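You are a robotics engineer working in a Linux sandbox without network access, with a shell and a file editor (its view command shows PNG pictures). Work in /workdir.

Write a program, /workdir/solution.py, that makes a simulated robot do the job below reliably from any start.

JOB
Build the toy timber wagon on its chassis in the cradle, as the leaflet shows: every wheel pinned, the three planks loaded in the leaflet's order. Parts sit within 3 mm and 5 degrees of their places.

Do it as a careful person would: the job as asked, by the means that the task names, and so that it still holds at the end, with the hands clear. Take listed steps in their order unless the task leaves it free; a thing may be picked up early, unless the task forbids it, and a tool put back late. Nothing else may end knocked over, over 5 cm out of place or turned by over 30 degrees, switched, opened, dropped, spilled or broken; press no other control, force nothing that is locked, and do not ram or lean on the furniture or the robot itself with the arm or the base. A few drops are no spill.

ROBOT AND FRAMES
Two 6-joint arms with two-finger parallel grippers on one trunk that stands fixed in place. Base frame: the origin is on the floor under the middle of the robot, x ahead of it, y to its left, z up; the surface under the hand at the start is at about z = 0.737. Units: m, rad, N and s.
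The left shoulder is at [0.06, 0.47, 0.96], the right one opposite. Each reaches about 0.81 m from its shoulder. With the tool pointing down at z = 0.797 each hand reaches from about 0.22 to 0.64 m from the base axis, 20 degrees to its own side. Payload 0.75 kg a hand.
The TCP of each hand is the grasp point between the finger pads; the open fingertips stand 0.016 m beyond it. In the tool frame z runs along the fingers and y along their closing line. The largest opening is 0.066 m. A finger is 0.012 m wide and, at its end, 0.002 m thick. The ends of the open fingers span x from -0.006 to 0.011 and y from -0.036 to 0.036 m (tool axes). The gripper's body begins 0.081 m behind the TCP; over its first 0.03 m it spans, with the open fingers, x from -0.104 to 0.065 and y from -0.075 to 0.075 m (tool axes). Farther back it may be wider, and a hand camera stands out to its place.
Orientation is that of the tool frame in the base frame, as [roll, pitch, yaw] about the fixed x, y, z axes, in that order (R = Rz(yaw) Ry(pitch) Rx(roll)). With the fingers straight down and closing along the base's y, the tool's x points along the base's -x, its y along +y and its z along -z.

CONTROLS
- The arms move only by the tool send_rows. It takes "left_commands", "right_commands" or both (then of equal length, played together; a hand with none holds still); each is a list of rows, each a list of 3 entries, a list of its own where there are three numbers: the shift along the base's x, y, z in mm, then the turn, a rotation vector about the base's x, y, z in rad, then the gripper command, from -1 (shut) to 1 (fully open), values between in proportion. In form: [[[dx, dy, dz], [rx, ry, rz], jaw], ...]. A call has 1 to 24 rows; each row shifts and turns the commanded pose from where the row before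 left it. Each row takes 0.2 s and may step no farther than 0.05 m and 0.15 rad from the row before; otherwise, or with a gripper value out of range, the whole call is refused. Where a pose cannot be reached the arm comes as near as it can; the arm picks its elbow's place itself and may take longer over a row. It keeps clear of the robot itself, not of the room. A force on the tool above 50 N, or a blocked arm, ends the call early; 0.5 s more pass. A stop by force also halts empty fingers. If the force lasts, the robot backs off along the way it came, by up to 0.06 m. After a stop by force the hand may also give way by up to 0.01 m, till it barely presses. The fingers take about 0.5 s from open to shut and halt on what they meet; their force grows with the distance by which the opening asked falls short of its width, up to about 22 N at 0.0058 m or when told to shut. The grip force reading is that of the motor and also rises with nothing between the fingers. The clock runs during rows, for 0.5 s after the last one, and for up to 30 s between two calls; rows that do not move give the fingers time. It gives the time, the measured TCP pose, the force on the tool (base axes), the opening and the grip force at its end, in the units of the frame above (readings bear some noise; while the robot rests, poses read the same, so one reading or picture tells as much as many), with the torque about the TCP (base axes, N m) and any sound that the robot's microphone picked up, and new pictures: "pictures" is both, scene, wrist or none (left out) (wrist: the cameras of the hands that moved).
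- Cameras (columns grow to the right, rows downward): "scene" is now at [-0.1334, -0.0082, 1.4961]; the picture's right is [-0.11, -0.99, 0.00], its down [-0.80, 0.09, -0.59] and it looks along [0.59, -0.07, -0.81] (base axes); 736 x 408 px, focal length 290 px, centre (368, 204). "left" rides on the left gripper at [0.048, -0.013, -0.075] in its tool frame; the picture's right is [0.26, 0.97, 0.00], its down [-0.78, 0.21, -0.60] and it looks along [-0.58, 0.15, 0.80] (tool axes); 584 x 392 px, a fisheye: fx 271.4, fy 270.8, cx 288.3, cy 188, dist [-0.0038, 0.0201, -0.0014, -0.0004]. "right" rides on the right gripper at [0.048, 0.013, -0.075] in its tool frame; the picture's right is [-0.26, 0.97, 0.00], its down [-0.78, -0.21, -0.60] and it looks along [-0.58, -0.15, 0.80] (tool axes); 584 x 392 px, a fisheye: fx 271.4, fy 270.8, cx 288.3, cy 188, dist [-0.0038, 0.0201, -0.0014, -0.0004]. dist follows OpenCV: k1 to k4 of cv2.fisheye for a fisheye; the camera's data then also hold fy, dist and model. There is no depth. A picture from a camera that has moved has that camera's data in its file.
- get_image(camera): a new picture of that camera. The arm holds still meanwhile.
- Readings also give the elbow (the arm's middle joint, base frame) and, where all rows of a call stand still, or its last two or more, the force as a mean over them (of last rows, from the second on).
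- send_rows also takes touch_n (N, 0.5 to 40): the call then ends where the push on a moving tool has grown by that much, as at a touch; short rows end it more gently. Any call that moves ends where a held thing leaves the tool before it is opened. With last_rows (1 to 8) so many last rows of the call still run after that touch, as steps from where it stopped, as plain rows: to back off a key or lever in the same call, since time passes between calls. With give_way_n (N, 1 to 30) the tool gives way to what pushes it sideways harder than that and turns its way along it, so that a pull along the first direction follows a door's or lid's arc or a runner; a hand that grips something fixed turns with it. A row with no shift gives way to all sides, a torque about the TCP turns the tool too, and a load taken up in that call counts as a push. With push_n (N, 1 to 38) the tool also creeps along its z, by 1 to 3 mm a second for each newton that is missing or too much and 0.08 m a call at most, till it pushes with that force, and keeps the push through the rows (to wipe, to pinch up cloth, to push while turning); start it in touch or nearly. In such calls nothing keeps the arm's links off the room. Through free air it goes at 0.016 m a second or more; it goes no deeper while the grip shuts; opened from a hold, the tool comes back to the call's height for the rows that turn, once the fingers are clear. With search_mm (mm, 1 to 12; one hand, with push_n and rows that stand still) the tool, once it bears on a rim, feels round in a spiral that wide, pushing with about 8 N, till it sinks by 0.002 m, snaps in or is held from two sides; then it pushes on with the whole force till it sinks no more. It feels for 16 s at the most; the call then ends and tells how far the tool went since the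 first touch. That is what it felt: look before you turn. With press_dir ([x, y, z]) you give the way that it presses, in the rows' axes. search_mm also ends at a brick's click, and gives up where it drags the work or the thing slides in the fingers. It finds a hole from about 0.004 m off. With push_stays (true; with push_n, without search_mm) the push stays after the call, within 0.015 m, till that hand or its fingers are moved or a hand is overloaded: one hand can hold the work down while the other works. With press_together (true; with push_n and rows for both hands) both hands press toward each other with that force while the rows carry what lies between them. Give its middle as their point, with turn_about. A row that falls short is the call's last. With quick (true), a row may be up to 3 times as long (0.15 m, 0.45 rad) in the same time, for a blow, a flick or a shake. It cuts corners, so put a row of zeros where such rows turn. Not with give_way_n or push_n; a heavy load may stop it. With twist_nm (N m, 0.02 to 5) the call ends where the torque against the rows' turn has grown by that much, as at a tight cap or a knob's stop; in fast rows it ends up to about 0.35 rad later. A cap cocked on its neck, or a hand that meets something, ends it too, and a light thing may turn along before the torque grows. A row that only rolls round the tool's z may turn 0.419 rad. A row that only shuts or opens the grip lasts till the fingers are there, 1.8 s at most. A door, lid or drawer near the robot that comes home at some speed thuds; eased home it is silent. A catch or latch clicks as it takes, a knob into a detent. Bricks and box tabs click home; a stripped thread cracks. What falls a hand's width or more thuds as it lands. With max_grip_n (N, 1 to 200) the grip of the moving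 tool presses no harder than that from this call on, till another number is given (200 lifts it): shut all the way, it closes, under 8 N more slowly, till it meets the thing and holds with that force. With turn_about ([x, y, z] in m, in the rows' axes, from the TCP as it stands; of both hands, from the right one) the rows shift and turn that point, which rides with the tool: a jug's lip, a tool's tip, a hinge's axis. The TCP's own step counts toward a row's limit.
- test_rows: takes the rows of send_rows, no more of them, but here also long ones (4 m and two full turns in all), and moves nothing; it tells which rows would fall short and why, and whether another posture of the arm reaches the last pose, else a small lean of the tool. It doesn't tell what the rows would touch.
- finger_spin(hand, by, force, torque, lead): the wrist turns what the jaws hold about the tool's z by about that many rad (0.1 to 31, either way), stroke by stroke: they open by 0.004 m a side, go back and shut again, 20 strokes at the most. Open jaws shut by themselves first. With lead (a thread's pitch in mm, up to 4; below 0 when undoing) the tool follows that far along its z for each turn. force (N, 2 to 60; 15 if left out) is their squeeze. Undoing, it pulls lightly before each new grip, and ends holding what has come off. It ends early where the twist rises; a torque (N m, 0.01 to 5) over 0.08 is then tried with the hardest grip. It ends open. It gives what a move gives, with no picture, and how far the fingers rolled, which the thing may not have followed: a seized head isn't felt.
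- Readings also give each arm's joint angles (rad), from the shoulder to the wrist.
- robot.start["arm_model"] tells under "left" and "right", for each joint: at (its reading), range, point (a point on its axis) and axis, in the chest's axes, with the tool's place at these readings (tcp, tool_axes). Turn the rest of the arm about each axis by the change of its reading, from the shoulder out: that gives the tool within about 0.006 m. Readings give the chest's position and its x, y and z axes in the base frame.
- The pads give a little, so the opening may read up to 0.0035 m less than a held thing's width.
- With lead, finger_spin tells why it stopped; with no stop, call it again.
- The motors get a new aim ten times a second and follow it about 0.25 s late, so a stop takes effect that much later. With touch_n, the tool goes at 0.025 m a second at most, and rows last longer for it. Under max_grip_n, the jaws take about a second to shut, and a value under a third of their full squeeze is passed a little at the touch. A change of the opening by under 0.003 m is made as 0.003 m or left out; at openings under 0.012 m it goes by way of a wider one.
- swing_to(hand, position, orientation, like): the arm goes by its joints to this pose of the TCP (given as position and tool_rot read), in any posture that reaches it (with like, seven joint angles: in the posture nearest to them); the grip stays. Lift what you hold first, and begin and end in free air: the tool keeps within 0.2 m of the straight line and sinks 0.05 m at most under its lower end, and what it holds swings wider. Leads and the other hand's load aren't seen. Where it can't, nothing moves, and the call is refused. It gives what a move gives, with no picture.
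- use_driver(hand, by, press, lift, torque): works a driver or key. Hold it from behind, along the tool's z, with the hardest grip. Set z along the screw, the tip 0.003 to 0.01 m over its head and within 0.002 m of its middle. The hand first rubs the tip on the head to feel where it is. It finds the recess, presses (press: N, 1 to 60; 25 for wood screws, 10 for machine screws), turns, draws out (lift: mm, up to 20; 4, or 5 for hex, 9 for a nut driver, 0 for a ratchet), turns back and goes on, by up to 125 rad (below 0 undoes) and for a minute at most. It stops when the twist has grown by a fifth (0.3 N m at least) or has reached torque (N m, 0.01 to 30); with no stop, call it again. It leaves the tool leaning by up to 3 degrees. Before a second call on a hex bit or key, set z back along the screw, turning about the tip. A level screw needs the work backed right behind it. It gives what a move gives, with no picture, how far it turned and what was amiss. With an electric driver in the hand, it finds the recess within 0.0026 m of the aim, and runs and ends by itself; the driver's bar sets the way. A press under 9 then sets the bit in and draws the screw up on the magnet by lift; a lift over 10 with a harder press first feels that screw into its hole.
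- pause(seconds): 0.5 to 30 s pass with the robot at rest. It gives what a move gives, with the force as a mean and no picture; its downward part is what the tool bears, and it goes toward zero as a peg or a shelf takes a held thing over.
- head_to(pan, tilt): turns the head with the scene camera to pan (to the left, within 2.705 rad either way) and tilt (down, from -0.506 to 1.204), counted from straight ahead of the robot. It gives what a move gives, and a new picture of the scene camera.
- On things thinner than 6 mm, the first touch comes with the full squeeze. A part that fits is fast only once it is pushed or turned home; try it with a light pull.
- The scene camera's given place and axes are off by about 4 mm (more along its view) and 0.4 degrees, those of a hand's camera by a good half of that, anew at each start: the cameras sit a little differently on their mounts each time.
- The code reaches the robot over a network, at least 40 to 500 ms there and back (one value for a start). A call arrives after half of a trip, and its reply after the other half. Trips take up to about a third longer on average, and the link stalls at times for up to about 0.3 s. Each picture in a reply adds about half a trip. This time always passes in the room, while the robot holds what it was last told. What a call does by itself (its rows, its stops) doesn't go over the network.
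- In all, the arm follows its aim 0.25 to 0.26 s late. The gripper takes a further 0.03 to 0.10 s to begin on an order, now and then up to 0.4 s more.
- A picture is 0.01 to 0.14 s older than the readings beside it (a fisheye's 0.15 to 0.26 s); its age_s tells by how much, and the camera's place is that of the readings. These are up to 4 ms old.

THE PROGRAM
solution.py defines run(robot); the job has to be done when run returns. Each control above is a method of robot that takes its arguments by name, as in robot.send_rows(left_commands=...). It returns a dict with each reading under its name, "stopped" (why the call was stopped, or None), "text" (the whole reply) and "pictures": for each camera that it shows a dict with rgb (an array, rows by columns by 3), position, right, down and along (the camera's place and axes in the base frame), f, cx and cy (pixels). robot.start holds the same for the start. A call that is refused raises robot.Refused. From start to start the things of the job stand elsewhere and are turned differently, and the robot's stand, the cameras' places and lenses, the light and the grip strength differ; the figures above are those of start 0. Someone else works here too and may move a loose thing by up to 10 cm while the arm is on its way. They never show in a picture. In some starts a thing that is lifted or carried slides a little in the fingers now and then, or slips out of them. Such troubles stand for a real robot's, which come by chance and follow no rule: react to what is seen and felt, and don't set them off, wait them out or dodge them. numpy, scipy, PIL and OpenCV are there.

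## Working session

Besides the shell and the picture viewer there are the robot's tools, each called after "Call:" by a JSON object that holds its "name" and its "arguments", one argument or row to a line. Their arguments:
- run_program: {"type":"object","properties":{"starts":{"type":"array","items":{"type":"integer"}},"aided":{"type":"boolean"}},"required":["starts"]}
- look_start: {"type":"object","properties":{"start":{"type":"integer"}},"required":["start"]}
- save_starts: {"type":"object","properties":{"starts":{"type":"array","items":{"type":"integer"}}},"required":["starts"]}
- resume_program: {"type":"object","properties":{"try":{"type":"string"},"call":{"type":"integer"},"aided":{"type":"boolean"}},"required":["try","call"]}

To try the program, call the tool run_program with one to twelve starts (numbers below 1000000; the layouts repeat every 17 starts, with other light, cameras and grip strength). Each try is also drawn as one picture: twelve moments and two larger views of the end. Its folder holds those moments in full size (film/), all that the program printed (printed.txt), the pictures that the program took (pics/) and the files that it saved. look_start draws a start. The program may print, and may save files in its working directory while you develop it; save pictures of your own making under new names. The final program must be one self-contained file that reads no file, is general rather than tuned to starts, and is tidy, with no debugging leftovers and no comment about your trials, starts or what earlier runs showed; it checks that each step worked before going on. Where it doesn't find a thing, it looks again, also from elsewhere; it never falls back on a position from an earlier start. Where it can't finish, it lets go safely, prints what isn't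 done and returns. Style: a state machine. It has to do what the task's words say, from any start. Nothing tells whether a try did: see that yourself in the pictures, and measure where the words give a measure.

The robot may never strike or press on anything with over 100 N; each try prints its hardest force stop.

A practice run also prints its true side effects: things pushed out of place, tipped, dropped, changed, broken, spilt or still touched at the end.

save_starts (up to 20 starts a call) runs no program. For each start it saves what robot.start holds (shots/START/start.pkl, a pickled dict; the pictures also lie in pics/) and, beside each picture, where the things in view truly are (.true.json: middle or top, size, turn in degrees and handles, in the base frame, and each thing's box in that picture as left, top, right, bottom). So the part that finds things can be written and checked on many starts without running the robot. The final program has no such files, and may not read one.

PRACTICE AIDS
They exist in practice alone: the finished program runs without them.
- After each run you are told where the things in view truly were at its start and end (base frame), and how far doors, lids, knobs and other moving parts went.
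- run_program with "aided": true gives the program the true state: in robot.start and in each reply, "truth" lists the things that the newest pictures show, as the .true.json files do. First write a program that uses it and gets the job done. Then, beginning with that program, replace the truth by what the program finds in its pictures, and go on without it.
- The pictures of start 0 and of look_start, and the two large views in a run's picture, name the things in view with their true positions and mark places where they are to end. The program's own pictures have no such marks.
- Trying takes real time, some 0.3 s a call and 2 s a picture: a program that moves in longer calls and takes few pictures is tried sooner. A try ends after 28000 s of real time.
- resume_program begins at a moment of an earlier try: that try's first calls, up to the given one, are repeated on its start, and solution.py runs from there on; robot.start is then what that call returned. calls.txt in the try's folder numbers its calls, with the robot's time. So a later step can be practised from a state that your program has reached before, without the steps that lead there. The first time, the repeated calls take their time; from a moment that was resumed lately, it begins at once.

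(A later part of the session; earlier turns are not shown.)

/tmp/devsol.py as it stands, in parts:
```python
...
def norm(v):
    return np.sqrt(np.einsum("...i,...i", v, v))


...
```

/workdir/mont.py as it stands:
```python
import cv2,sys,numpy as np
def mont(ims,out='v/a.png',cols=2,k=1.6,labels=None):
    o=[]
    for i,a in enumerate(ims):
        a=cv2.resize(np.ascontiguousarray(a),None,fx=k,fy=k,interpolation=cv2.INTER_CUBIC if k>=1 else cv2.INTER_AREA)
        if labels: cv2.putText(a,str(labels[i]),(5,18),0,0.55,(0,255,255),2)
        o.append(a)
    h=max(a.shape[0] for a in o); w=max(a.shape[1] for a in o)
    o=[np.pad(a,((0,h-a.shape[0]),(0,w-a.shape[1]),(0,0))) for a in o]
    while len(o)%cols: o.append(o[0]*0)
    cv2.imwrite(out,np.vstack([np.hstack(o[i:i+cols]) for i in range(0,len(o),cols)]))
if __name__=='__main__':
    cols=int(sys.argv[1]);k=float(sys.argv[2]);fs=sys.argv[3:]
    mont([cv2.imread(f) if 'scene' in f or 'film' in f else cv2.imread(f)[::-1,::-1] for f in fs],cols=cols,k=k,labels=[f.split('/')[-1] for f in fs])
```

```bash
cd /workdir && cat ends.py && ls
```

```text
# ends.py run : last wagon views of both hands for each try of a run
import sys,glob,cv2,numpy as np
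from mont import mont
ims=[];L=[]
for d in sorted(glob.glob(f'runs/{sys.argv[1]}_*')):
    for side in ('left','right'):
        for f in sorted(glob.glob(f'{d}/pics/*_{side}.png'),key=lambda f:-int(f.split('/')[-1].split('_')[0]))[3:9]:
            a=cv2.imread(f)[::-1,::-1]; b,g,r=np.moveaxis(a.astype(float)+8,2,0); m=(b>1.25*g)&(b>1.4*r)|(r>2.2*g)&(r>2.2*b)
            if m.sum()>900:
                y,x=np.nonzero(m); x=int(np.clip(x.mean(),140,444)); y=int(np.clip(y.mean()-20,140,252))
                ims.append(a[y-140:y+140,x-140:x+140]); L.append(d[-3:]+' '+side); break
mont(ims,cols=6 if len(ims)>20 else 5,k=1.3,labels=L)
bm.py
data
dev.py
e.py
e2.py
ed.py
ends.py
ev.sh
exp
fake.py
fb.py
fd.py
lay.py
lg.py
mb.py
mc.py
md.py
mdv.py
mk.sh
mont.py
mu.py
old
pics
pm.sh
rs.py
runs
sb.py
shots
show.sh
solution.py
src
start0
sv.py
t11.py
t12.py
t13.py
t14.py
t15.py
t16.py
t17.py
t18.py
t19.py
t20.py
t21.py
t22.py
t23.py
t24.py
t25.py
t26.py
t27.py
t28.py
t29.py
t30.py
t31.py
t32.py
t33.py
t34.py
t35.py
t36.py
t37.py
t38.py
t39.py
t40.py
t41.py
t42.py
t43.py
t44.py
t45.py
t46.py
t47.py
t48.py
t49.py
t50.py
t51.py
t52.py
t53.py
t54.py
t55.py
t56.py
t57.py
t58.py
t59.py
t60.py
t61.py
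t62.py
t63.py
t64.py
t65.py
t66.py
t67.py
t68.py
t69.py
tr.py
v
wb.py
```

View /workdir/v/a.png

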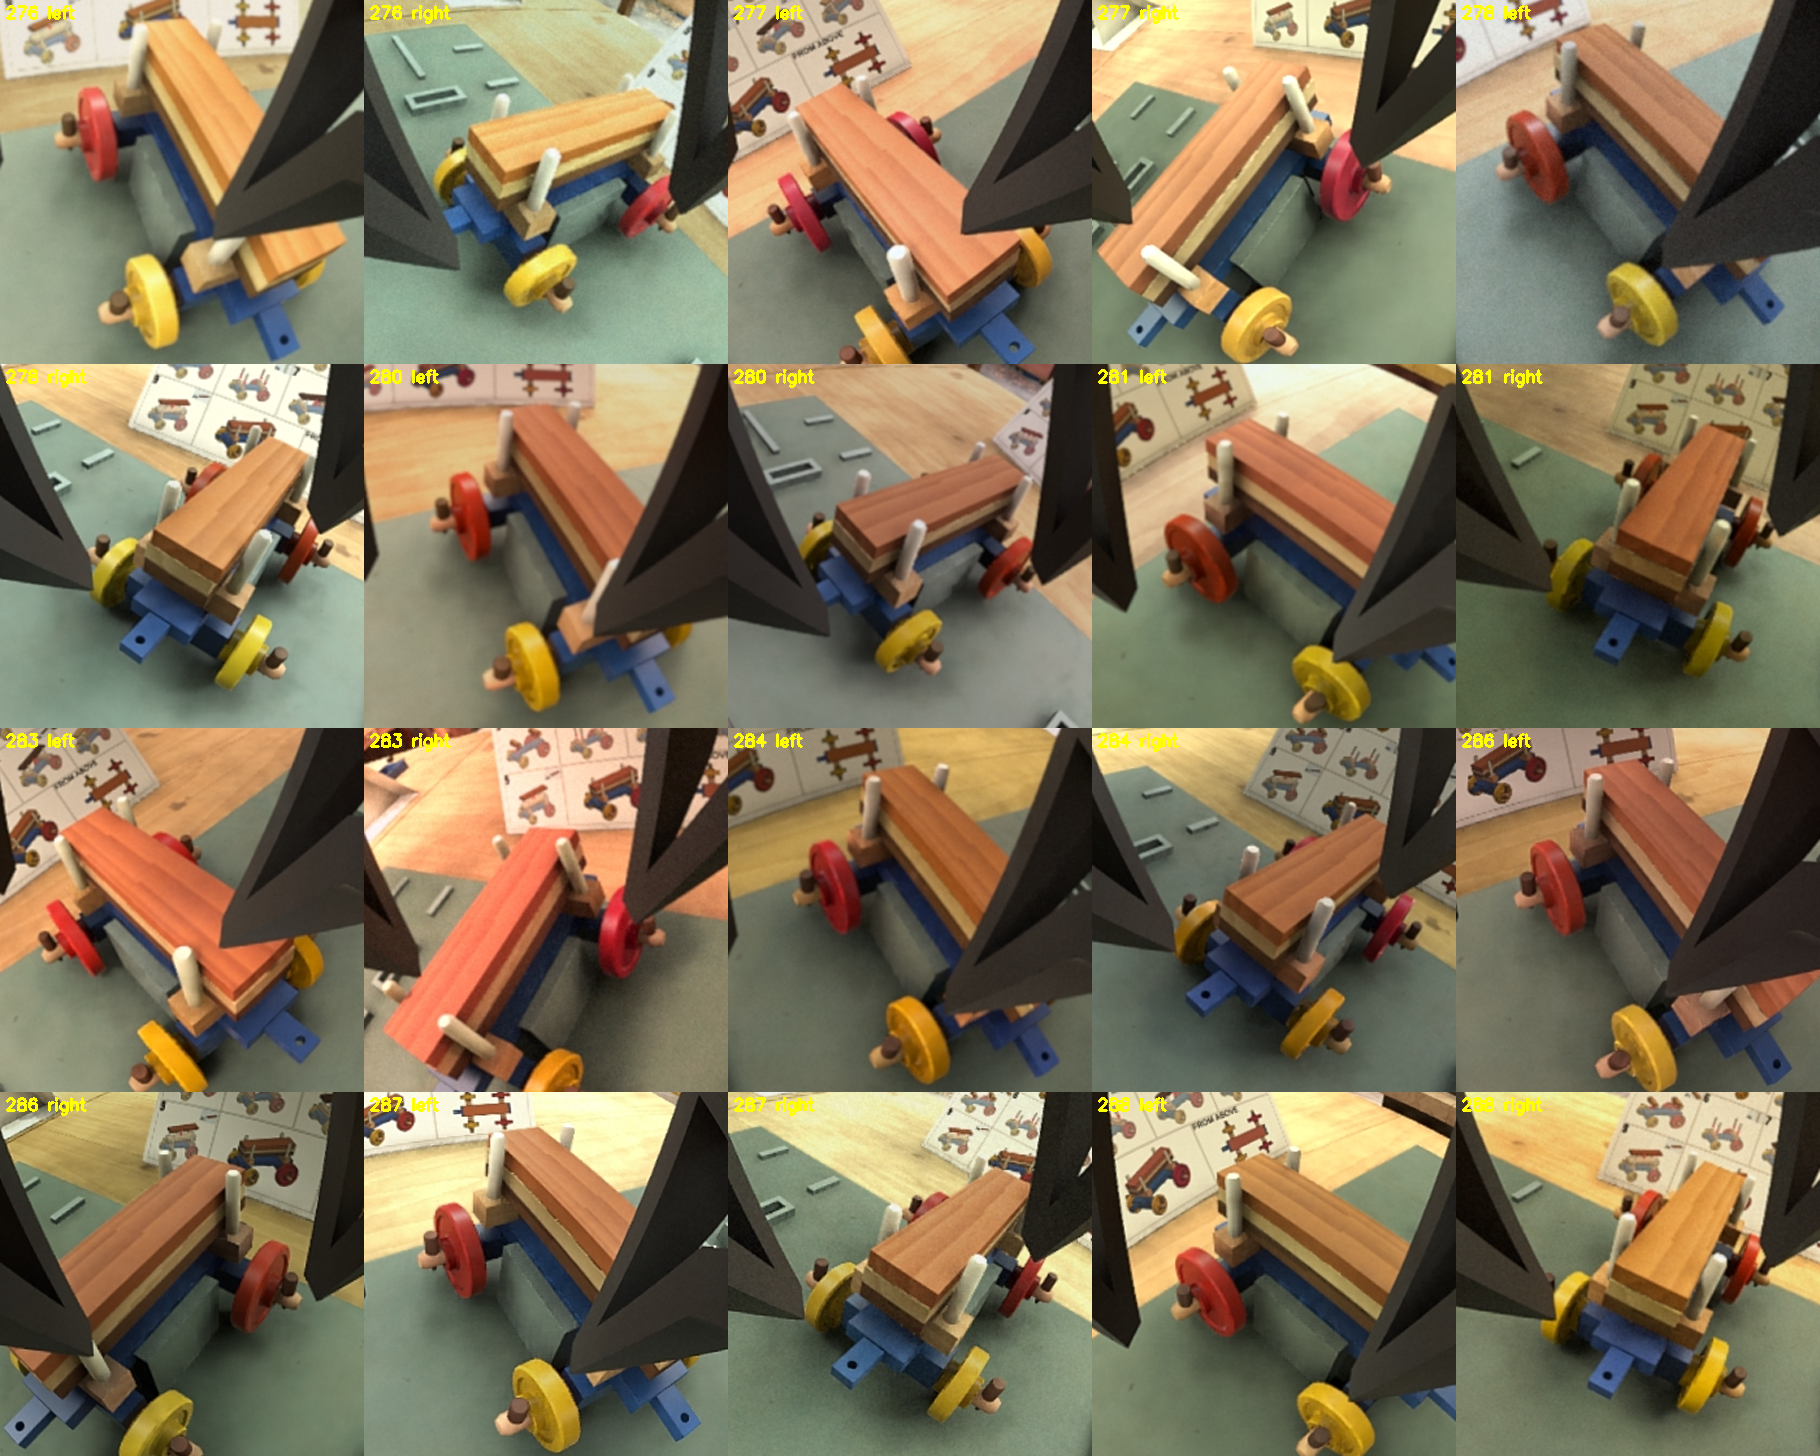

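```bash
cd /workdir && ls runs/044_start277 && ls runs/044_start277/film && cat runs/044_start277/printed.txt; ls runs | tail -30
```

```text
calls.txt
film
film.png
pics
printed.txt
solution.py
00_0s.png
01_42s.png
02_120s.png
03_197s.png
04_273s.png
05_430s.png
06_607s.png
07_932s.png
08_1092s.png
09_1283s.png
10_1587s.png
11_1768s.png
The wagon is built.
040_start185
041_start185
042_start238
042_start239
042_start240
042_start241
042_start243
042_start245
042_start247
042_start248
042_start251
042_start253
043_start243
043_start260
043_start261
043_start262
043_start263
043_start265
043_start266
043_start267
044_start276
044_start277
044_start278
044_start280
044_start281
044_start283
044_start284
044_start286
044_start287
044_start288
```

View /workdir/runs/044_start277/film.png

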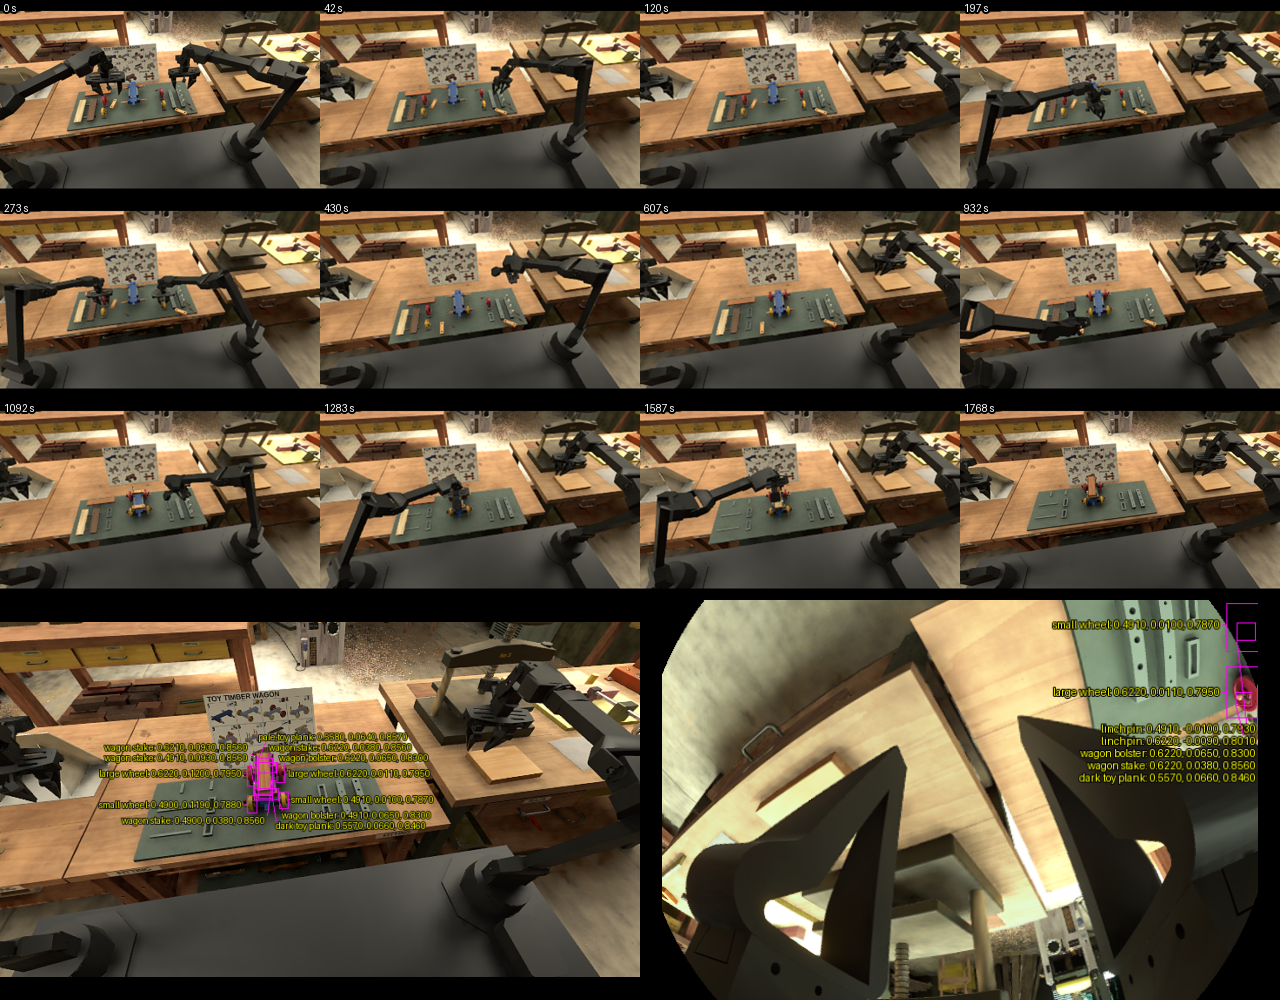

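```bash
cd /workdir && for d in runs/044_*; do echo "== $d"; cat $d/printed.txt; tail -1 $d/calls.txt | cut -c1-120; done; cmp runs/044_start277/solution.py solution.py && echo identical; grep -nE "open\(|pickle|truth|import " solution.py
```

```text
== runs/044_start276
The wagon is built.
613 1567.7 s send_rows
== runs/044_start277
The wagon is built.
694 1767.8 s send_rows
== runs/044_start278
Setback: the rear left stake is stuck on its way
The wagon is built.
661 1677.4 s send_rows
== runs/044_start280
Setback: the linchpin does not show in the fingers
The wagon is built.
693 1597.7 s send_rows
== runs/044_start281
Setback: the linchpin is not where it was
The wagon is built.
655 1492.1 s send_rows
== runs/044_start283
The wagon is built.
682 1584.3 s send_rows
== runs/044_start284
The wagon is built.
653 1553.0 s send_rows
== runs/044_start286
Setback: the fingers did not close on the linchpin
The wagon is built.
698 1568.8 s send_rows
== runs/044_start287
The wagon is built.
616 1583.6 s send_rows
== runs/044_start288
The wagon is built.
627 1347.8 s send_rows
identical
6:import contextlib
7:import copy
8:import functools
9:import itertools
11:import cv2
12:import numpy as np
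13:from scipy.optimize import least_squares
14:from scipy.spatial.transform import Rotation
```

```bash
cd /workdir && cat > lastfilm.py <<'E'
import sys,glob,cv2,numpy as np
from mont import mont
ims=[];L=[]
for d in sorted(glob.glob(f'runs/{sys.argv[1]}_*')):
    f=sorted(glob.glob(f'{d}/film/11_*.png'))[0]
    a=cv2.imread(f); b,g,r=np.moveaxis(a.astype(float)+8,2,0)
    m=((b>1.2*g)&(b>1.4*r)).astype(np.float32)
    H,W=m.shape
    m[:, :W//4]=0; m[:, 3*W//4:]=0; m[:H//4]=0; m[3*H//4:]=0
    red=((r>2.2*g)&(r>2.2*b)).astype(np.float32)
    s=cv2.GaussianBlur(m,(0,0),12)*(cv2.GaussianBlur(red,(0,0),20)+1e-4)
    y,x=np.unravel_index(s.argmax(),s.shape); y-=15
    ims.append(a[y-50:y+50,x-50:x+50]); L.append(d[-3:])
mont(ims,cols=5,k=3.4,labels=L)
E
python lastfilm.py 044
```

```text
(no output)
```

View /workdir/v/a.png

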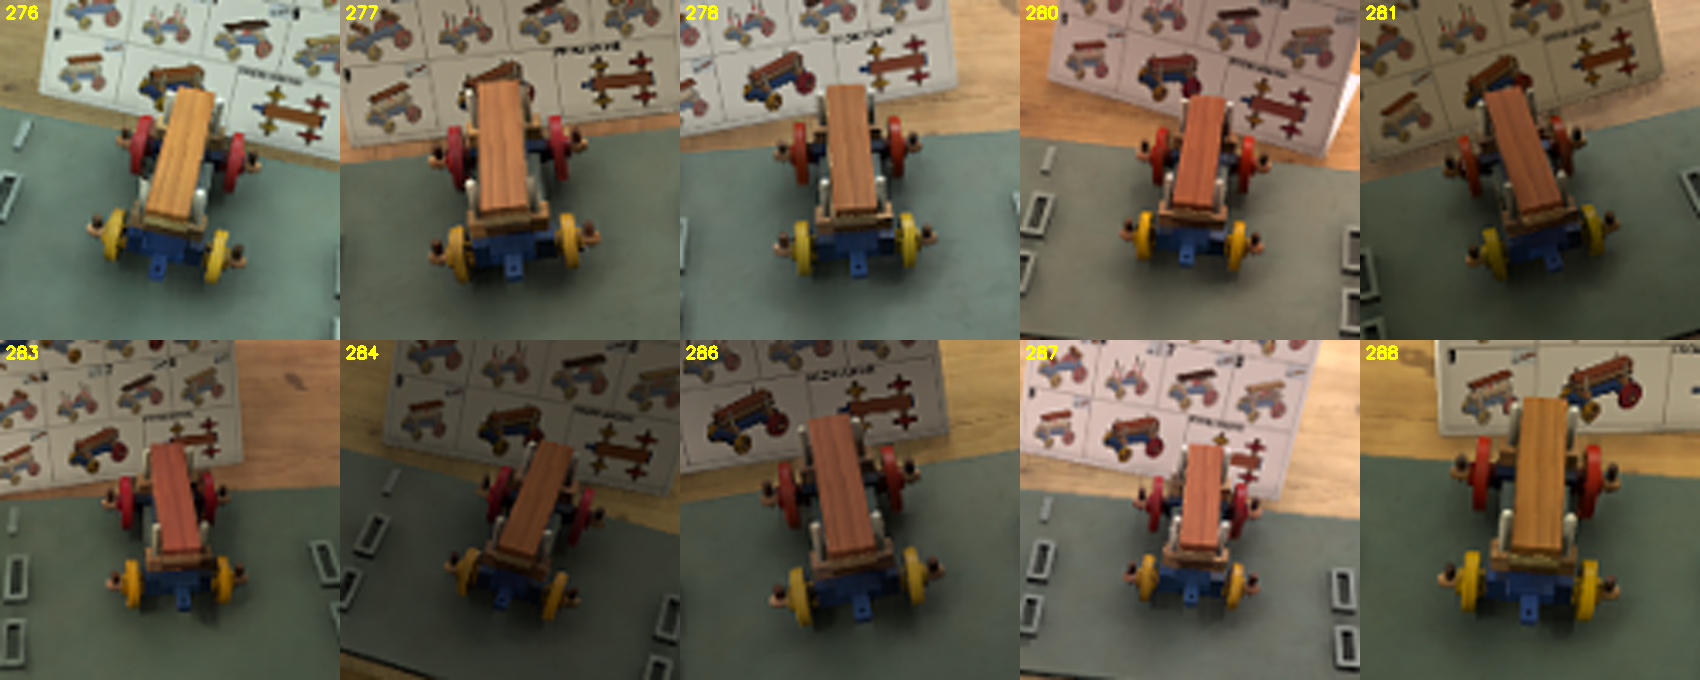

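```bash
cd /workdir; df -h /workdir | tail -1; free -m | head -2
```

```text
/dev/vda        252G   31G   51G  38% /
               total        used        free      shared  buff/cache   available
Mem:            3984         456        3084          13         739        3528
```

Call:
{"name": "run_program", "arguments": {
  "starts": [289,290,291,292,296,299,302],
  "aided": false
}}

```text
start 289: the program ran to its end; ended at 1415 s after 612 calls; force stops 0; side effects: none; picture: runs/045_start289/film.png
truly, at the start (base frame, m): small wheel middle [0.488, 0.114, 0.776], turned -143.0 degrees; linchpin middle [0.501, -0.325, 0.769], turned 81.0 degrees; small wheel middle [0.446, -0.269, 0.776], turned -143.0 degrees; linchpin middle [0.392, -0.13, 0.754], turned 161.0 degrees; large wheel middle [0.582, 0.103, 0.784], turned -6.0 degrees; linchpin middle [0.692, -0.244, 0.75], turned 80.0 degrees; large wheel middle [0.539, -0.279, 0.784], turned -6.0 degrees; linchpin middle [0.64, -0.291, 0.754], turned 96.0 degrees; wagon bolster middle [0.428, -0.036, 0.758], turned 102.0 degrees; wagon bolster middle [0.433, 0.056, 0.758], turned -21.0 degrees; wagon stake middle [0.417, -0.393, 0.787], turned -96.0 degrees; wagon stake middle [0.459, -0.398, 0.787], turned -96.0 degrees; dark toy plank middle [0.544, 0.188, 0.762], turned -96.0 degrees; pale toy plank middle [0.552, 0.261, 0.762], turned -96.0 degrees; reddish toy plank middle [0.688, 0.153, 0.762], turned -6.0 degrees; wagon chassis middle [0.574, -0.09, 0.795], turned -96.0 degrees
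truly, at the end (base frame, m): small wheel middle [0.532, -0.03, 0.778], turned -7.0 degrees; linchpin middle [0.517, -0.156, 0.783], turned 165.0 degrees; small wheel middle [0.519, -0.137, 0.778], turned -7.0 degrees; large wheel middle [0.658, -0.046, 0.785], turned -7.0 degrees; linchpin middle [0.644, -0.171, 0.791], turned 174.0 degrees; large wheel middle [0.646, -0.151, 0.785], turned -7.0 degrees; wagon bolster middle [0.652, -0.098, 0.819], turned 84.0 degrees; wagon bolster middle [0.525, -0.083, 0.819], turned 82.0 degrees; wagon stake middle [0.521, -0.109, 0.845], turned -155.0 degrees; wagon stake middle [0.529, -0.056, 0.845], turned -132.0 degrees; wagon stake middle [0.655, -0.071, 0.845], turned -172.0 degrees; dark toy plank middle [0.59, -0.091, 0.834], turned 84.0 degrees; pale toy plank middle [0.59, -0.09, 0.846], turned 83.0 degrees; reddish toy plank middle [0.59, -0.089, 0.857], turned 83.0 degrees
Setback: the linchpin is not where it was
The wagon is built.

start 290: the program ran to its end; ended at 1701 s after 787 calls; force stops 0; side effects: none; picture: runs/045_start290/film.png
truly, at the start (base frame, m): small wheel middle [0.485, 0.211, 0.789], turned -11.0 degrees; linchpin middle [0.448, -0.44, 0.754], turned 46.0 degrees; small wheel middle [0.41, -0.177, 0.789], turned -11.0 degrees; linchpin middle [0.466, -0.221, 0.766], turned 67.0 degrees; large wheel middle [0.58, 0.193, 0.797], turned -11.0 degrees; linchpin middle [0.405, -0.341, 0.766], turned 74.0 degrees; large wheel middle [0.505, -0.195, 0.797], turned -11.0 degrees; linchpin middle [0.351, -0.319, 0.766], turned 27.0 degrees; wagon bolster middle [0.415, 0.063, 0.77], turned -120.0 degrees; wagon bolster middle [0.593, -0.159, 0.77], turned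 63.0 degrees; wagon stake middle [0.371, -0.302, 0.8], turned -101.0 degrees; wagon stake middle [0.414, -0.31, 0.8], turned -101.0 degrees; wagon stake middle [0.456, -0.318, 0.8], turned -101.0 degrees; wagon stake middle [0.499, -0.326, 0.8], turned -101.0 degrees; dark toy plank middle [0.548, 0.282, 0.774], turned -101.0 degrees; pale toy plank middle [0.562, 0.356, 0.774], turned -101.0 degrees
truly, at the end (base frame, m): small wheel middle [0.518, 0.058, 0.791], turned 169.0 degrees; small wheel middle [0.497, -0.051, 0.791], turned -11.0 degrees; linchpin middle [0.623, -0.094, 0.804], turned 2.0 degrees; large wheel middle [0.647, 0.034, 0.798], turned -11.0 degrees; large wheel middle [0.627, -0.073, 0.798], turned -11.0 degrees; linchpin middle [0.494, -0.069, 0.796], turned 148.0 degrees; wagon bolster middle [0.636, -0.02, 0.834], turned -101.0 degrees; wagon bolster middle [0.508, 0.004, 0.834], turned 78.0 degrees; wagon stake middle [0.502, -0.022, 0.86], turned -45.0 degrees; wagon stake middle [0.513, 0.031, 0.86], turned -26.0 degrees; wagon stake middle [0.632, -0.047, 0.86], turned -22.0 degrees; wagon stake middle [0.641, 0.007, 0.86], turned -157.0 degrees; dark toy plank middle [0.573, -0.008, 0.849], turned 79.0 degrees; pale toy plank middle [0.574, -0.008, 0.86], turned 80.0 degrees; reddish toy plank middle [0.574, -0.007, 0.872], turned 80.0 degrees; plywood panel middle [0.359, -0.862, 0.821], turned -99.0 degrees
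Setback: the dark plank is not home
The wagon is built.

start 291: the program ran to its end; ended at 1320 s after 629 calls; force stops 0; side effects: none; picture: runs/045_start291/film.png
truly, at the start (base frame, m): small wheel middle [0.295, 0.328, 0.776], turned 15.0 degrees; linchpin middle [0.274, 0.128, 0.753], turned -127.0 degrees; small wheel middle [0.395, -0.049, 0.776], turned 15.0 degrees; linchpin middle [0.39, -0.198, 0.753], turned 174.0 degrees; large wheel middle [0.387, 0.353, 0.783], turned 15.0 degrees; linchpin middle [0.482, 0.059, 0.753], turned -18.0 degrees; large wheel middle [0.487, -0.025, 0.783], turned 15.0 degrees; linchpin middle [0.485, -0.209, 0.753], turned 27.0 degrees; wagon bolster middle [0.279, 0.254, 0.757], turned -149.0 degrees; wagon bolster middle [0.401, 0.283, 0.757], turned 11.0 degrees; wagon stake middle [0.414, -0.178, 0.787], turned -75.0 degrees; wagon stake middle [0.456, -0.167, 0.787], turned -75.0 degrees; wagon stake middle [0.497, -0.156, 0.787], turned -75.0 degrees; wagon stake middle [0.539, -0.145, 0.787], turned -75.0 degrees; dark toy plank middle [0.321, 0.419, 0.761], turned -75.0 degrees; pale toy plank middle [0.301, 0.491, 0.761], turned -75.0 degrees
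truly, at the end (base frame, m): small wheel middle [0.389, 0.207, 0.777], turned -165.0 degrees; small wheel middle [0.417, 0.102, 0.777], turned 15.0 degrees; linchpin middle [0.384, 0.227, 0.783], turned -41.0 degrees; large wheel middle [0.515, 0.239, 0.785], turned 15.0 degrees; large wheel middle [0.542, 0.136, 0.785], turned 15.0 degrees; wagon bolster middle [0.528, 0.188, 0.819], turned -77.0 degrees; wagon bolster middle [0.403, 0.155, 0.819], turned -76.0 degrees; wagon stake middle [0.409, 0.129, 0.845], turned -100.0 degrees; wagon stake middle [0.396, 0.181, 0.845], turned -109.0 degrees; wagon stake middle [0.534, 0.161, 0.845], turned 10.0 degrees; pale toy plank middle [0.467, 0.172, 0.846], turned 104.0 degrees; reddish toy plank middle [0.467, 0.171, 0.857], turned -75.0 degrees; plywood panel middle [0.647, -0.691, 0.807], turned -73.0 degrees; wagon chassis middle [0.452, 0.168, 0.794], turned -75.0 degrees
The wagon is built.

start 292: the program ran to its end; ended at 1368 s after 642 calls; force stops 0; side effects: none; picture: runs/045_start292/film.png
truly, at the start (base frame, m): small wheel middle [0.451, 0.187, 0.788], turned 1.0 degrees; linchpin middle [0.501, -0.177, 0.764], turned 37.0 degrees; small wheel middle [0.459, -0.221, 0.788], turned 1.0 degrees; large wheel middle [0.551, 0.189, 0.796], turned -49.0 degrees; linchpin middle [0.657, -0.319, 0.764], turned -106.0 degrees; large wheel middle [0.559, -0.22, 0.796], turned -49.0 degrees; linchpin middle [0.616, -0.393, 0.764], turned -89.0 degrees; wagon bolster middle [0.37, 0.179, 0.768], turned 93.0 degrees; wagon bolster middle [0.384, -0.253, 0.768], turned 99.0 degrees; wagon stake middle [0.447, -0.356, 0.799], turned -89.0 degrees; wagon stake middle [0.492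, -0.356, 0.799], turned -89.0 degrees; wagon stake middle [0.536, -0.355, 0.799], turned -89.0 degrees; wagon stake middle [0.581, -0.354, 0.799], turned -89.0 degrees; dark toy plank middle [0.5, 0.273, 0.772], turned -89.0 degrees; pale toy plank middle [0.498, 0.351, 0.772], turned -89.0 degrees; reddish toy plank middle [0.657, 0.256, 0.772], turned 1.0 degrees
truly, at the end (base frame, m): small wheel middle [0.517, 0.041, 0.789], turned 1.0 degrees; linchpin middle [0.656, -0.091, 0.803], turned 112.0 degrees; small wheel middle [0.52, -0.072, 0.789], turned 1.0 degrees; linchpin middle [0.516, 0.062, 0.795], turned -10.0 degrees; large wheel middle [0.653, 0.043, 0.797], turned 1.0 degrees; linchpin middle [0.52, -0.094, 0.795], turned -150.0 degrees; large wheel middle [0.655, -0.069, 0.797], turned 1.0 degrees; wagon bolster middle [0.654, -0.012, 0.834], turned -88.0 degrees; wagon bolster middle [0.518, -0.016, 0.834], turned -88.0 degrees; wagon stake middle [0.519, -0.044, 0.861], turned -6.0 degrees; wagon stake middle [0.518, 0.012, 0.861], turned 35.0 degrees; wagon stake middle [0.655, -0.041, 0.861], turned -145.0 degrees; dark toy plank middle [0.588, -0.013, 0.85], turned 91.0 degrees; pale toy plank middle [0.586, -0.014, 0.862], turned 91.0 degrees; reddish toy plank middle [0.588, -0.014, 0.874], turned 91.0 degrees; ash egg cup middle [0.47, 0.833, 0.767], turned -89.0 degrees
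Setback: stopped in row 4 (left hand): the held thing left the tool; the commanded pose is now the measured one
Setback: stopped in row 7 (left hand): the held thing left the tool; the commanded pose is now the measured one
The wagon is built.

start 296: the program ran to its end; ended at 1467 s after 614 calls; force stops 0; side effects: none; picture: runs/045_start296/film.png
truly, at the start (base frame, m): small wheel middle [0.419, 0.284, 0.788], turned 5.0 degrees; small wheel middle [0.454, -0.114, 0.788], turned 5.0 degrees; linchpin middle [0.425, -0.265, 0.764], turned -92.0 degrees; large wheel middle [0.516, 0.292, 0.795], turned 5.0 degrees; linchpin middle [0.689, -0.112, 0.764], turned -34.0 degrees; large wheel middle [0.551, -0.105, 0.795], turned 5.0 degrees; linchpin middle [0.411, -0.321, 0.764], turned -55.0 degrees; wagon bolster middle [0.384, 0.21, 0.768], turned -99.0 degrees; wagon bolster middle [0.394, -0.115, 0.768], turned -90.0 degrees; wagon stake middle [0.451, -0.246, 0.798], turned -85.0 degrees; wagon stake middle [0.494, -0.242, 0.798], turned -85.0 degrees; wagon stake middle [0.538, -0.238, 0.798], turned -85.0 degrees; wagon stake middle [0.582, -0.235, 0.798], turned -85.0 degrees; dark toy plank middle [0.46, 0.371, 0.772], turned -85.0 degrees; pale toy plank middle [0.454, 0.446, 0.772], turned -85.0 degrees; reddish toy plank middle [0.614, 0.364, 0.772], turned 5.0 degrees
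truly, at the end (base frame, m): small wheel middle [0.493, 0.145, 0.789], turned -175.0 degrees; linchpin middle [0.635, 0.026, 0.802], turned 161.0 degrees; small wheel middle [0.502, 0.036, 0.789], turned 5.0 degrees; linchpin middle [0.491, 0.166, 0.795], turned -7.0 degrees; large wheel middle [0.625, 0.156, 0.797], turned 5.0 degrees; linchpin middle [0.503, 0.015, 0.795], turned 178.0 degrees; large wheel middle [0.634, 0.046, 0.797], turned 5.0 degrees; wagon bolster middle [0.629, 0.101, 0.832], turned 93.0 degrees; wagon bolster middle [0.497, 0.09, 0.832], turned 97.0 degrees; wagon stake middle [0.5, 0.062, 0.858], turned -120.0 degrees; wagon stake middle [0.494, 0.118, 0.858], turned -117.0 degrees; wagon stake middle [0.631, 0.073, 0.858], turned -156.0 degrees; wagon stake middle [0.628, 0.129, 0.858], turned -134.0 degrees; dark toy plank middle [0.564, 0.095, 0.848], turned 95.0 degrees; pale toy plank middle [0.564, 0.095, 0.859], turned 95.0 degrees; reddish toy plank middle [0.564, 0.095, 0.871], turned 95.0 degrees
The wagon is built.

start 299: the program ran to its end; ended at 1578 s after 694 calls; force stops 0; side effects: none; picture: runs/045_start299/film.png
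truly, at the start (base frame, m): small wheel middle [0.434, 0.127, 0.773], turned 3.0 degrees; linchpin middle [0.667, -0.195, 0.75], turned -136.0 degrees; small wheel middle [0.456, -0.269, 0.773], turned 3.0 degrees; linchpin middle [0.393, -0.363, 0.75], turned -99.0 degrees; large wheel middle [0.531, 0.132, 0.781], turned 3.0 degrees; large wheel middle [0.552, -0.264, 0.781], turned 3.0 degrees; wagon bolster middle [0.42, 0.051, 0.754], turned -7.0 degrees; wagon bolster middle [0.389, -0.227, 0.754], turned -80.0 degrees; wagon stake middle [0.448, -0.4, 0.784], turned -87.0 degrees; wagon stake middle [0.579, -0.393, 0.784], turned -87.0 degrees; dark toy plank middle [0.478, 0.212, 0.758], turned -87.0 degrees; pale toy plank middle [0.474, 0.287, 0.758], turned -87.0 degrees; reddish toy plank middle [0.631, 0.201, 0.758], turned 3.0 degrees; wagon chassis middle [0.556, -0.065, 0.792], turned -87.0 degrees; wagon jig board middle [0.527, -0.067, 0.768], turned -87.0 degrees
truly, at the end (base frame, m): small wheel middle [0.503, -0.015, 0.774], turned 3.0 degrees; small wheel middle [0.509, -0.123, 0.774], turned 3.0 degrees; linchpin middle [0.51, -0.144, 0.78], turned -135.0 degrees; large wheel middle [0.635, -0.008, 0.782], turned 3.0 degrees; linchpin middle [0.641, -0.138, 0.788], turned 157.0 degrees; large wheel middle [0.64, -0.117, 0.782], turned 3.0 degrees; linchpin middle [0.503, 0.006, 0.78], turned -143.0 degrees; wagon bolster middle [0.637, -0.062, 0.817], turned -86.0 degrees; wagon bolster middle [0.506, -0.068, 0.817], turned 92.0 degrees; wagon stake middle [0.506, -0.096, 0.843], turned -134.0 degrees; wagon stake middle [0.505, -0.041, 0.843], turned -105.0 degrees; wagon stake middle [0.64, -0.09, 0.843], turned 84.0 degrees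; wagon stake middle [0.635, -0.035, 0.843], turned -158.0 degrees; dark toy plank middle [0.571, -0.065, 0.833], turned 93.0 degrees; pale toy plank middle [0.573, -0.065, 0.844], turned 93.0 degrees; reddish toy plank middle [0.573, -0.065, 0.856], turned 93.0 degrees
The wagon is built.

start 302: the program ran to its end; ended at 1711 s after 778 calls; force stops 0; side effects: none; picture: runs/045_start302/film.png
truly, at the start (base frame, m): small wheel middle [0.399, 0.289, 0.787], turned -44.0 degrees; linchpin middle [0.553, -0.199, 0.763], turned -78.0 degrees; small wheel middle [0.436, -0.116, 0.787], turned -44.0 degrees; linchpin middle [0.346, 0.084, 0.763], turned 116.0 degrees; large wheel middle [0.498, 0.298, 0.795], turned -119.0 degrees; linchpin middle [0.41, -0.295, 0.763], turned -119.0 degrees; large wheel middle [0.535, -0.107, 0.795], turned -119.0 degrees; linchpin middle [0.565, -0.013, 0.763], turned 81.0 degrees; wagon bolster middle [0.333, 0.165, 0.768], turned 111.0 degrees; wagon bolster middle [0.369, -0.016, 0.768], turned 158.0 degrees; wagon stake middle [0.433, -0.251, 0.798], turned -85.0 degrees; wagon stake middle [0.478, -0.247, 0.798], turned -85.0 degrees; wagon stake middle [0.522, -0.243, 0.798], turned -85.0 degrees; wagon stake middle [0.567, -0.239, 0.798], turned -85.0 degrees; dark toy plank middle [0.441, 0.378, 0.772], turned -85.0 degrees; pale toy plank middle [0.434, 0.455, 0.772], turned -85.0 degrees
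truly, at the end (base frame, m): small wheel middle [0.473, 0.148, 0.788], turned -175.0 degrees; linchpin middle [0.471, 0.17, 0.794], turned 75.0 degrees; small wheel middle [0.483, 0.037, 0.788], turned 5.0 degrees; large wheel middle [0.608, 0.16, 0.796], turned 5.0 degrees; large wheel middle [0.617, 0.049, 0.796], turned 5.0 degrees; linchpin middle [0.619, 0.027, 0.802], turned 118.0 degrees; wagon bolster middle [0.613, 0.104, 0.833], turned -85.0 degrees; wagon bolster middle [0.478, 0.093, 0.833], turned 96.0 degrees; wagon stake middle [0.481, 0.065, 0.859], turned -4.0 degrees; wagon stake middle [0.475, 0.121, 0.859], turned 20.0 degrees; wagon stake middle [0.615, 0.076, 0.859], turned -135.0 degrees; pale toy plank middle [0.546, 0.098, 0.86], turned 95.0 degrees; reddish toy plank middle [0.546, 0.099, 0.872], turned -85.0 degrees; plywood panel middle [0.579, -0.782, 0.818], turned -83.0 degrees
Setback: the fingers are held up over the linchpin
Setback: the fingers are held up over the linchpin
Setback: the fingers are held up over the linchpin
Setback: the fingers are held up over the linchpin
Setback: the fingers are held up over the linchpin
Setback: the fingers are held up over the linchpin
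Setback: the fingers did not close on the linchpin
The wagon is built.
```

```bash
cd /workdir; python ends.py 045 && cp v/a.png v/b.png && python lastfilm.py 045
python - <<'E'
import numpy as np
# bolsters (front, rear), planks, wheels(front L,R rear L,R)
D={289:([.525,-.083],[.652,-.098],[[.59,-.091],[.59,-.09],[.59,-.089]],[[.532,-.03],[.519,-.137],[.658,-.046],[.646,-.151]]),
290:([.508,.004],[.636,-.02],[[.573,-.008],[.574,-.008],[.574,-.007]],[[.518,.058],[.497,-.051],[.647,.034],[.627,-.073]]),
291:([.403,.155],[.528,.188],[[.467,.172],[.467,.171]],[[.389,.207],[.417,.102],[.515,.239],[.542,.136]]),
292:([.518,-.016],[.654,-.012],[[.588,-.013],[.586,-.014],[.588,-.014]],[[.517,.041],[.52,-.072],[.653,.043],[.655,-.069]]),
296:([.497,.09],[.629,.101],[[.564,.095]]*3,[[.493,.145],[.502,.036],[.625,.156],[.634,.046]]),
299:([.506,-.068],[.637,-.062],[[.571,-.065],[.573,-.065],[.573,-.065]],[[.503,-.015],[.509,-.123],[.635,-.008],[.64,-.117]]),
302:([.478,.093],[.613,.104],[[.546,.098],[.546,.099]],[[.473,.148],[.483,.037],[.608,.16],[.617,.049]])}
for s,(f,r,P,W) in D.items():
    f,r,P,W=map(lambda a:np.array(a)*1000,(f,r,P,W))
    k=np.linalg.norm(r-f)/136; u=(r-f)/np.linalg.norm(r-f); v=np.array([-u[1],u[0]])
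    c=(f+r)/2
    print(s,'planks',np.round(np.linalg.norm(P-c,axis=1),1),'wheels',np.round([np.linalg.norm(w-(b+sg*57*k*v)) for w,b,sg in zip(W,(f,f,r,r),(1,-1,1,-1))],1))
E
grep -n "left the tool" runs/045_start292/calls.txt | head
```

```text
289 planks [1.6 1.6 2.1] wheels [0.7 0.8 1.3 0.4]
290 planks [1.  2.  2.2] wheels [0.4 1.6 1.  1.2]
291 planks [1.6 1.6] wheels [0.4 0.6 1.6 0.4]
292 planks [2.2 0.  2. ] wheels [0.7 1.1 2.1 0.7]
296 planks [1.1 1.1 1.1] wheels [0.7 1.4 0.7 0.5]
299 planks [0.5 1.5 1.5] wheels [2.  0.5 1.  0.5]
302 planks [0.7 0.7] wheels [1.6 0.7 0.7 1.7]
```

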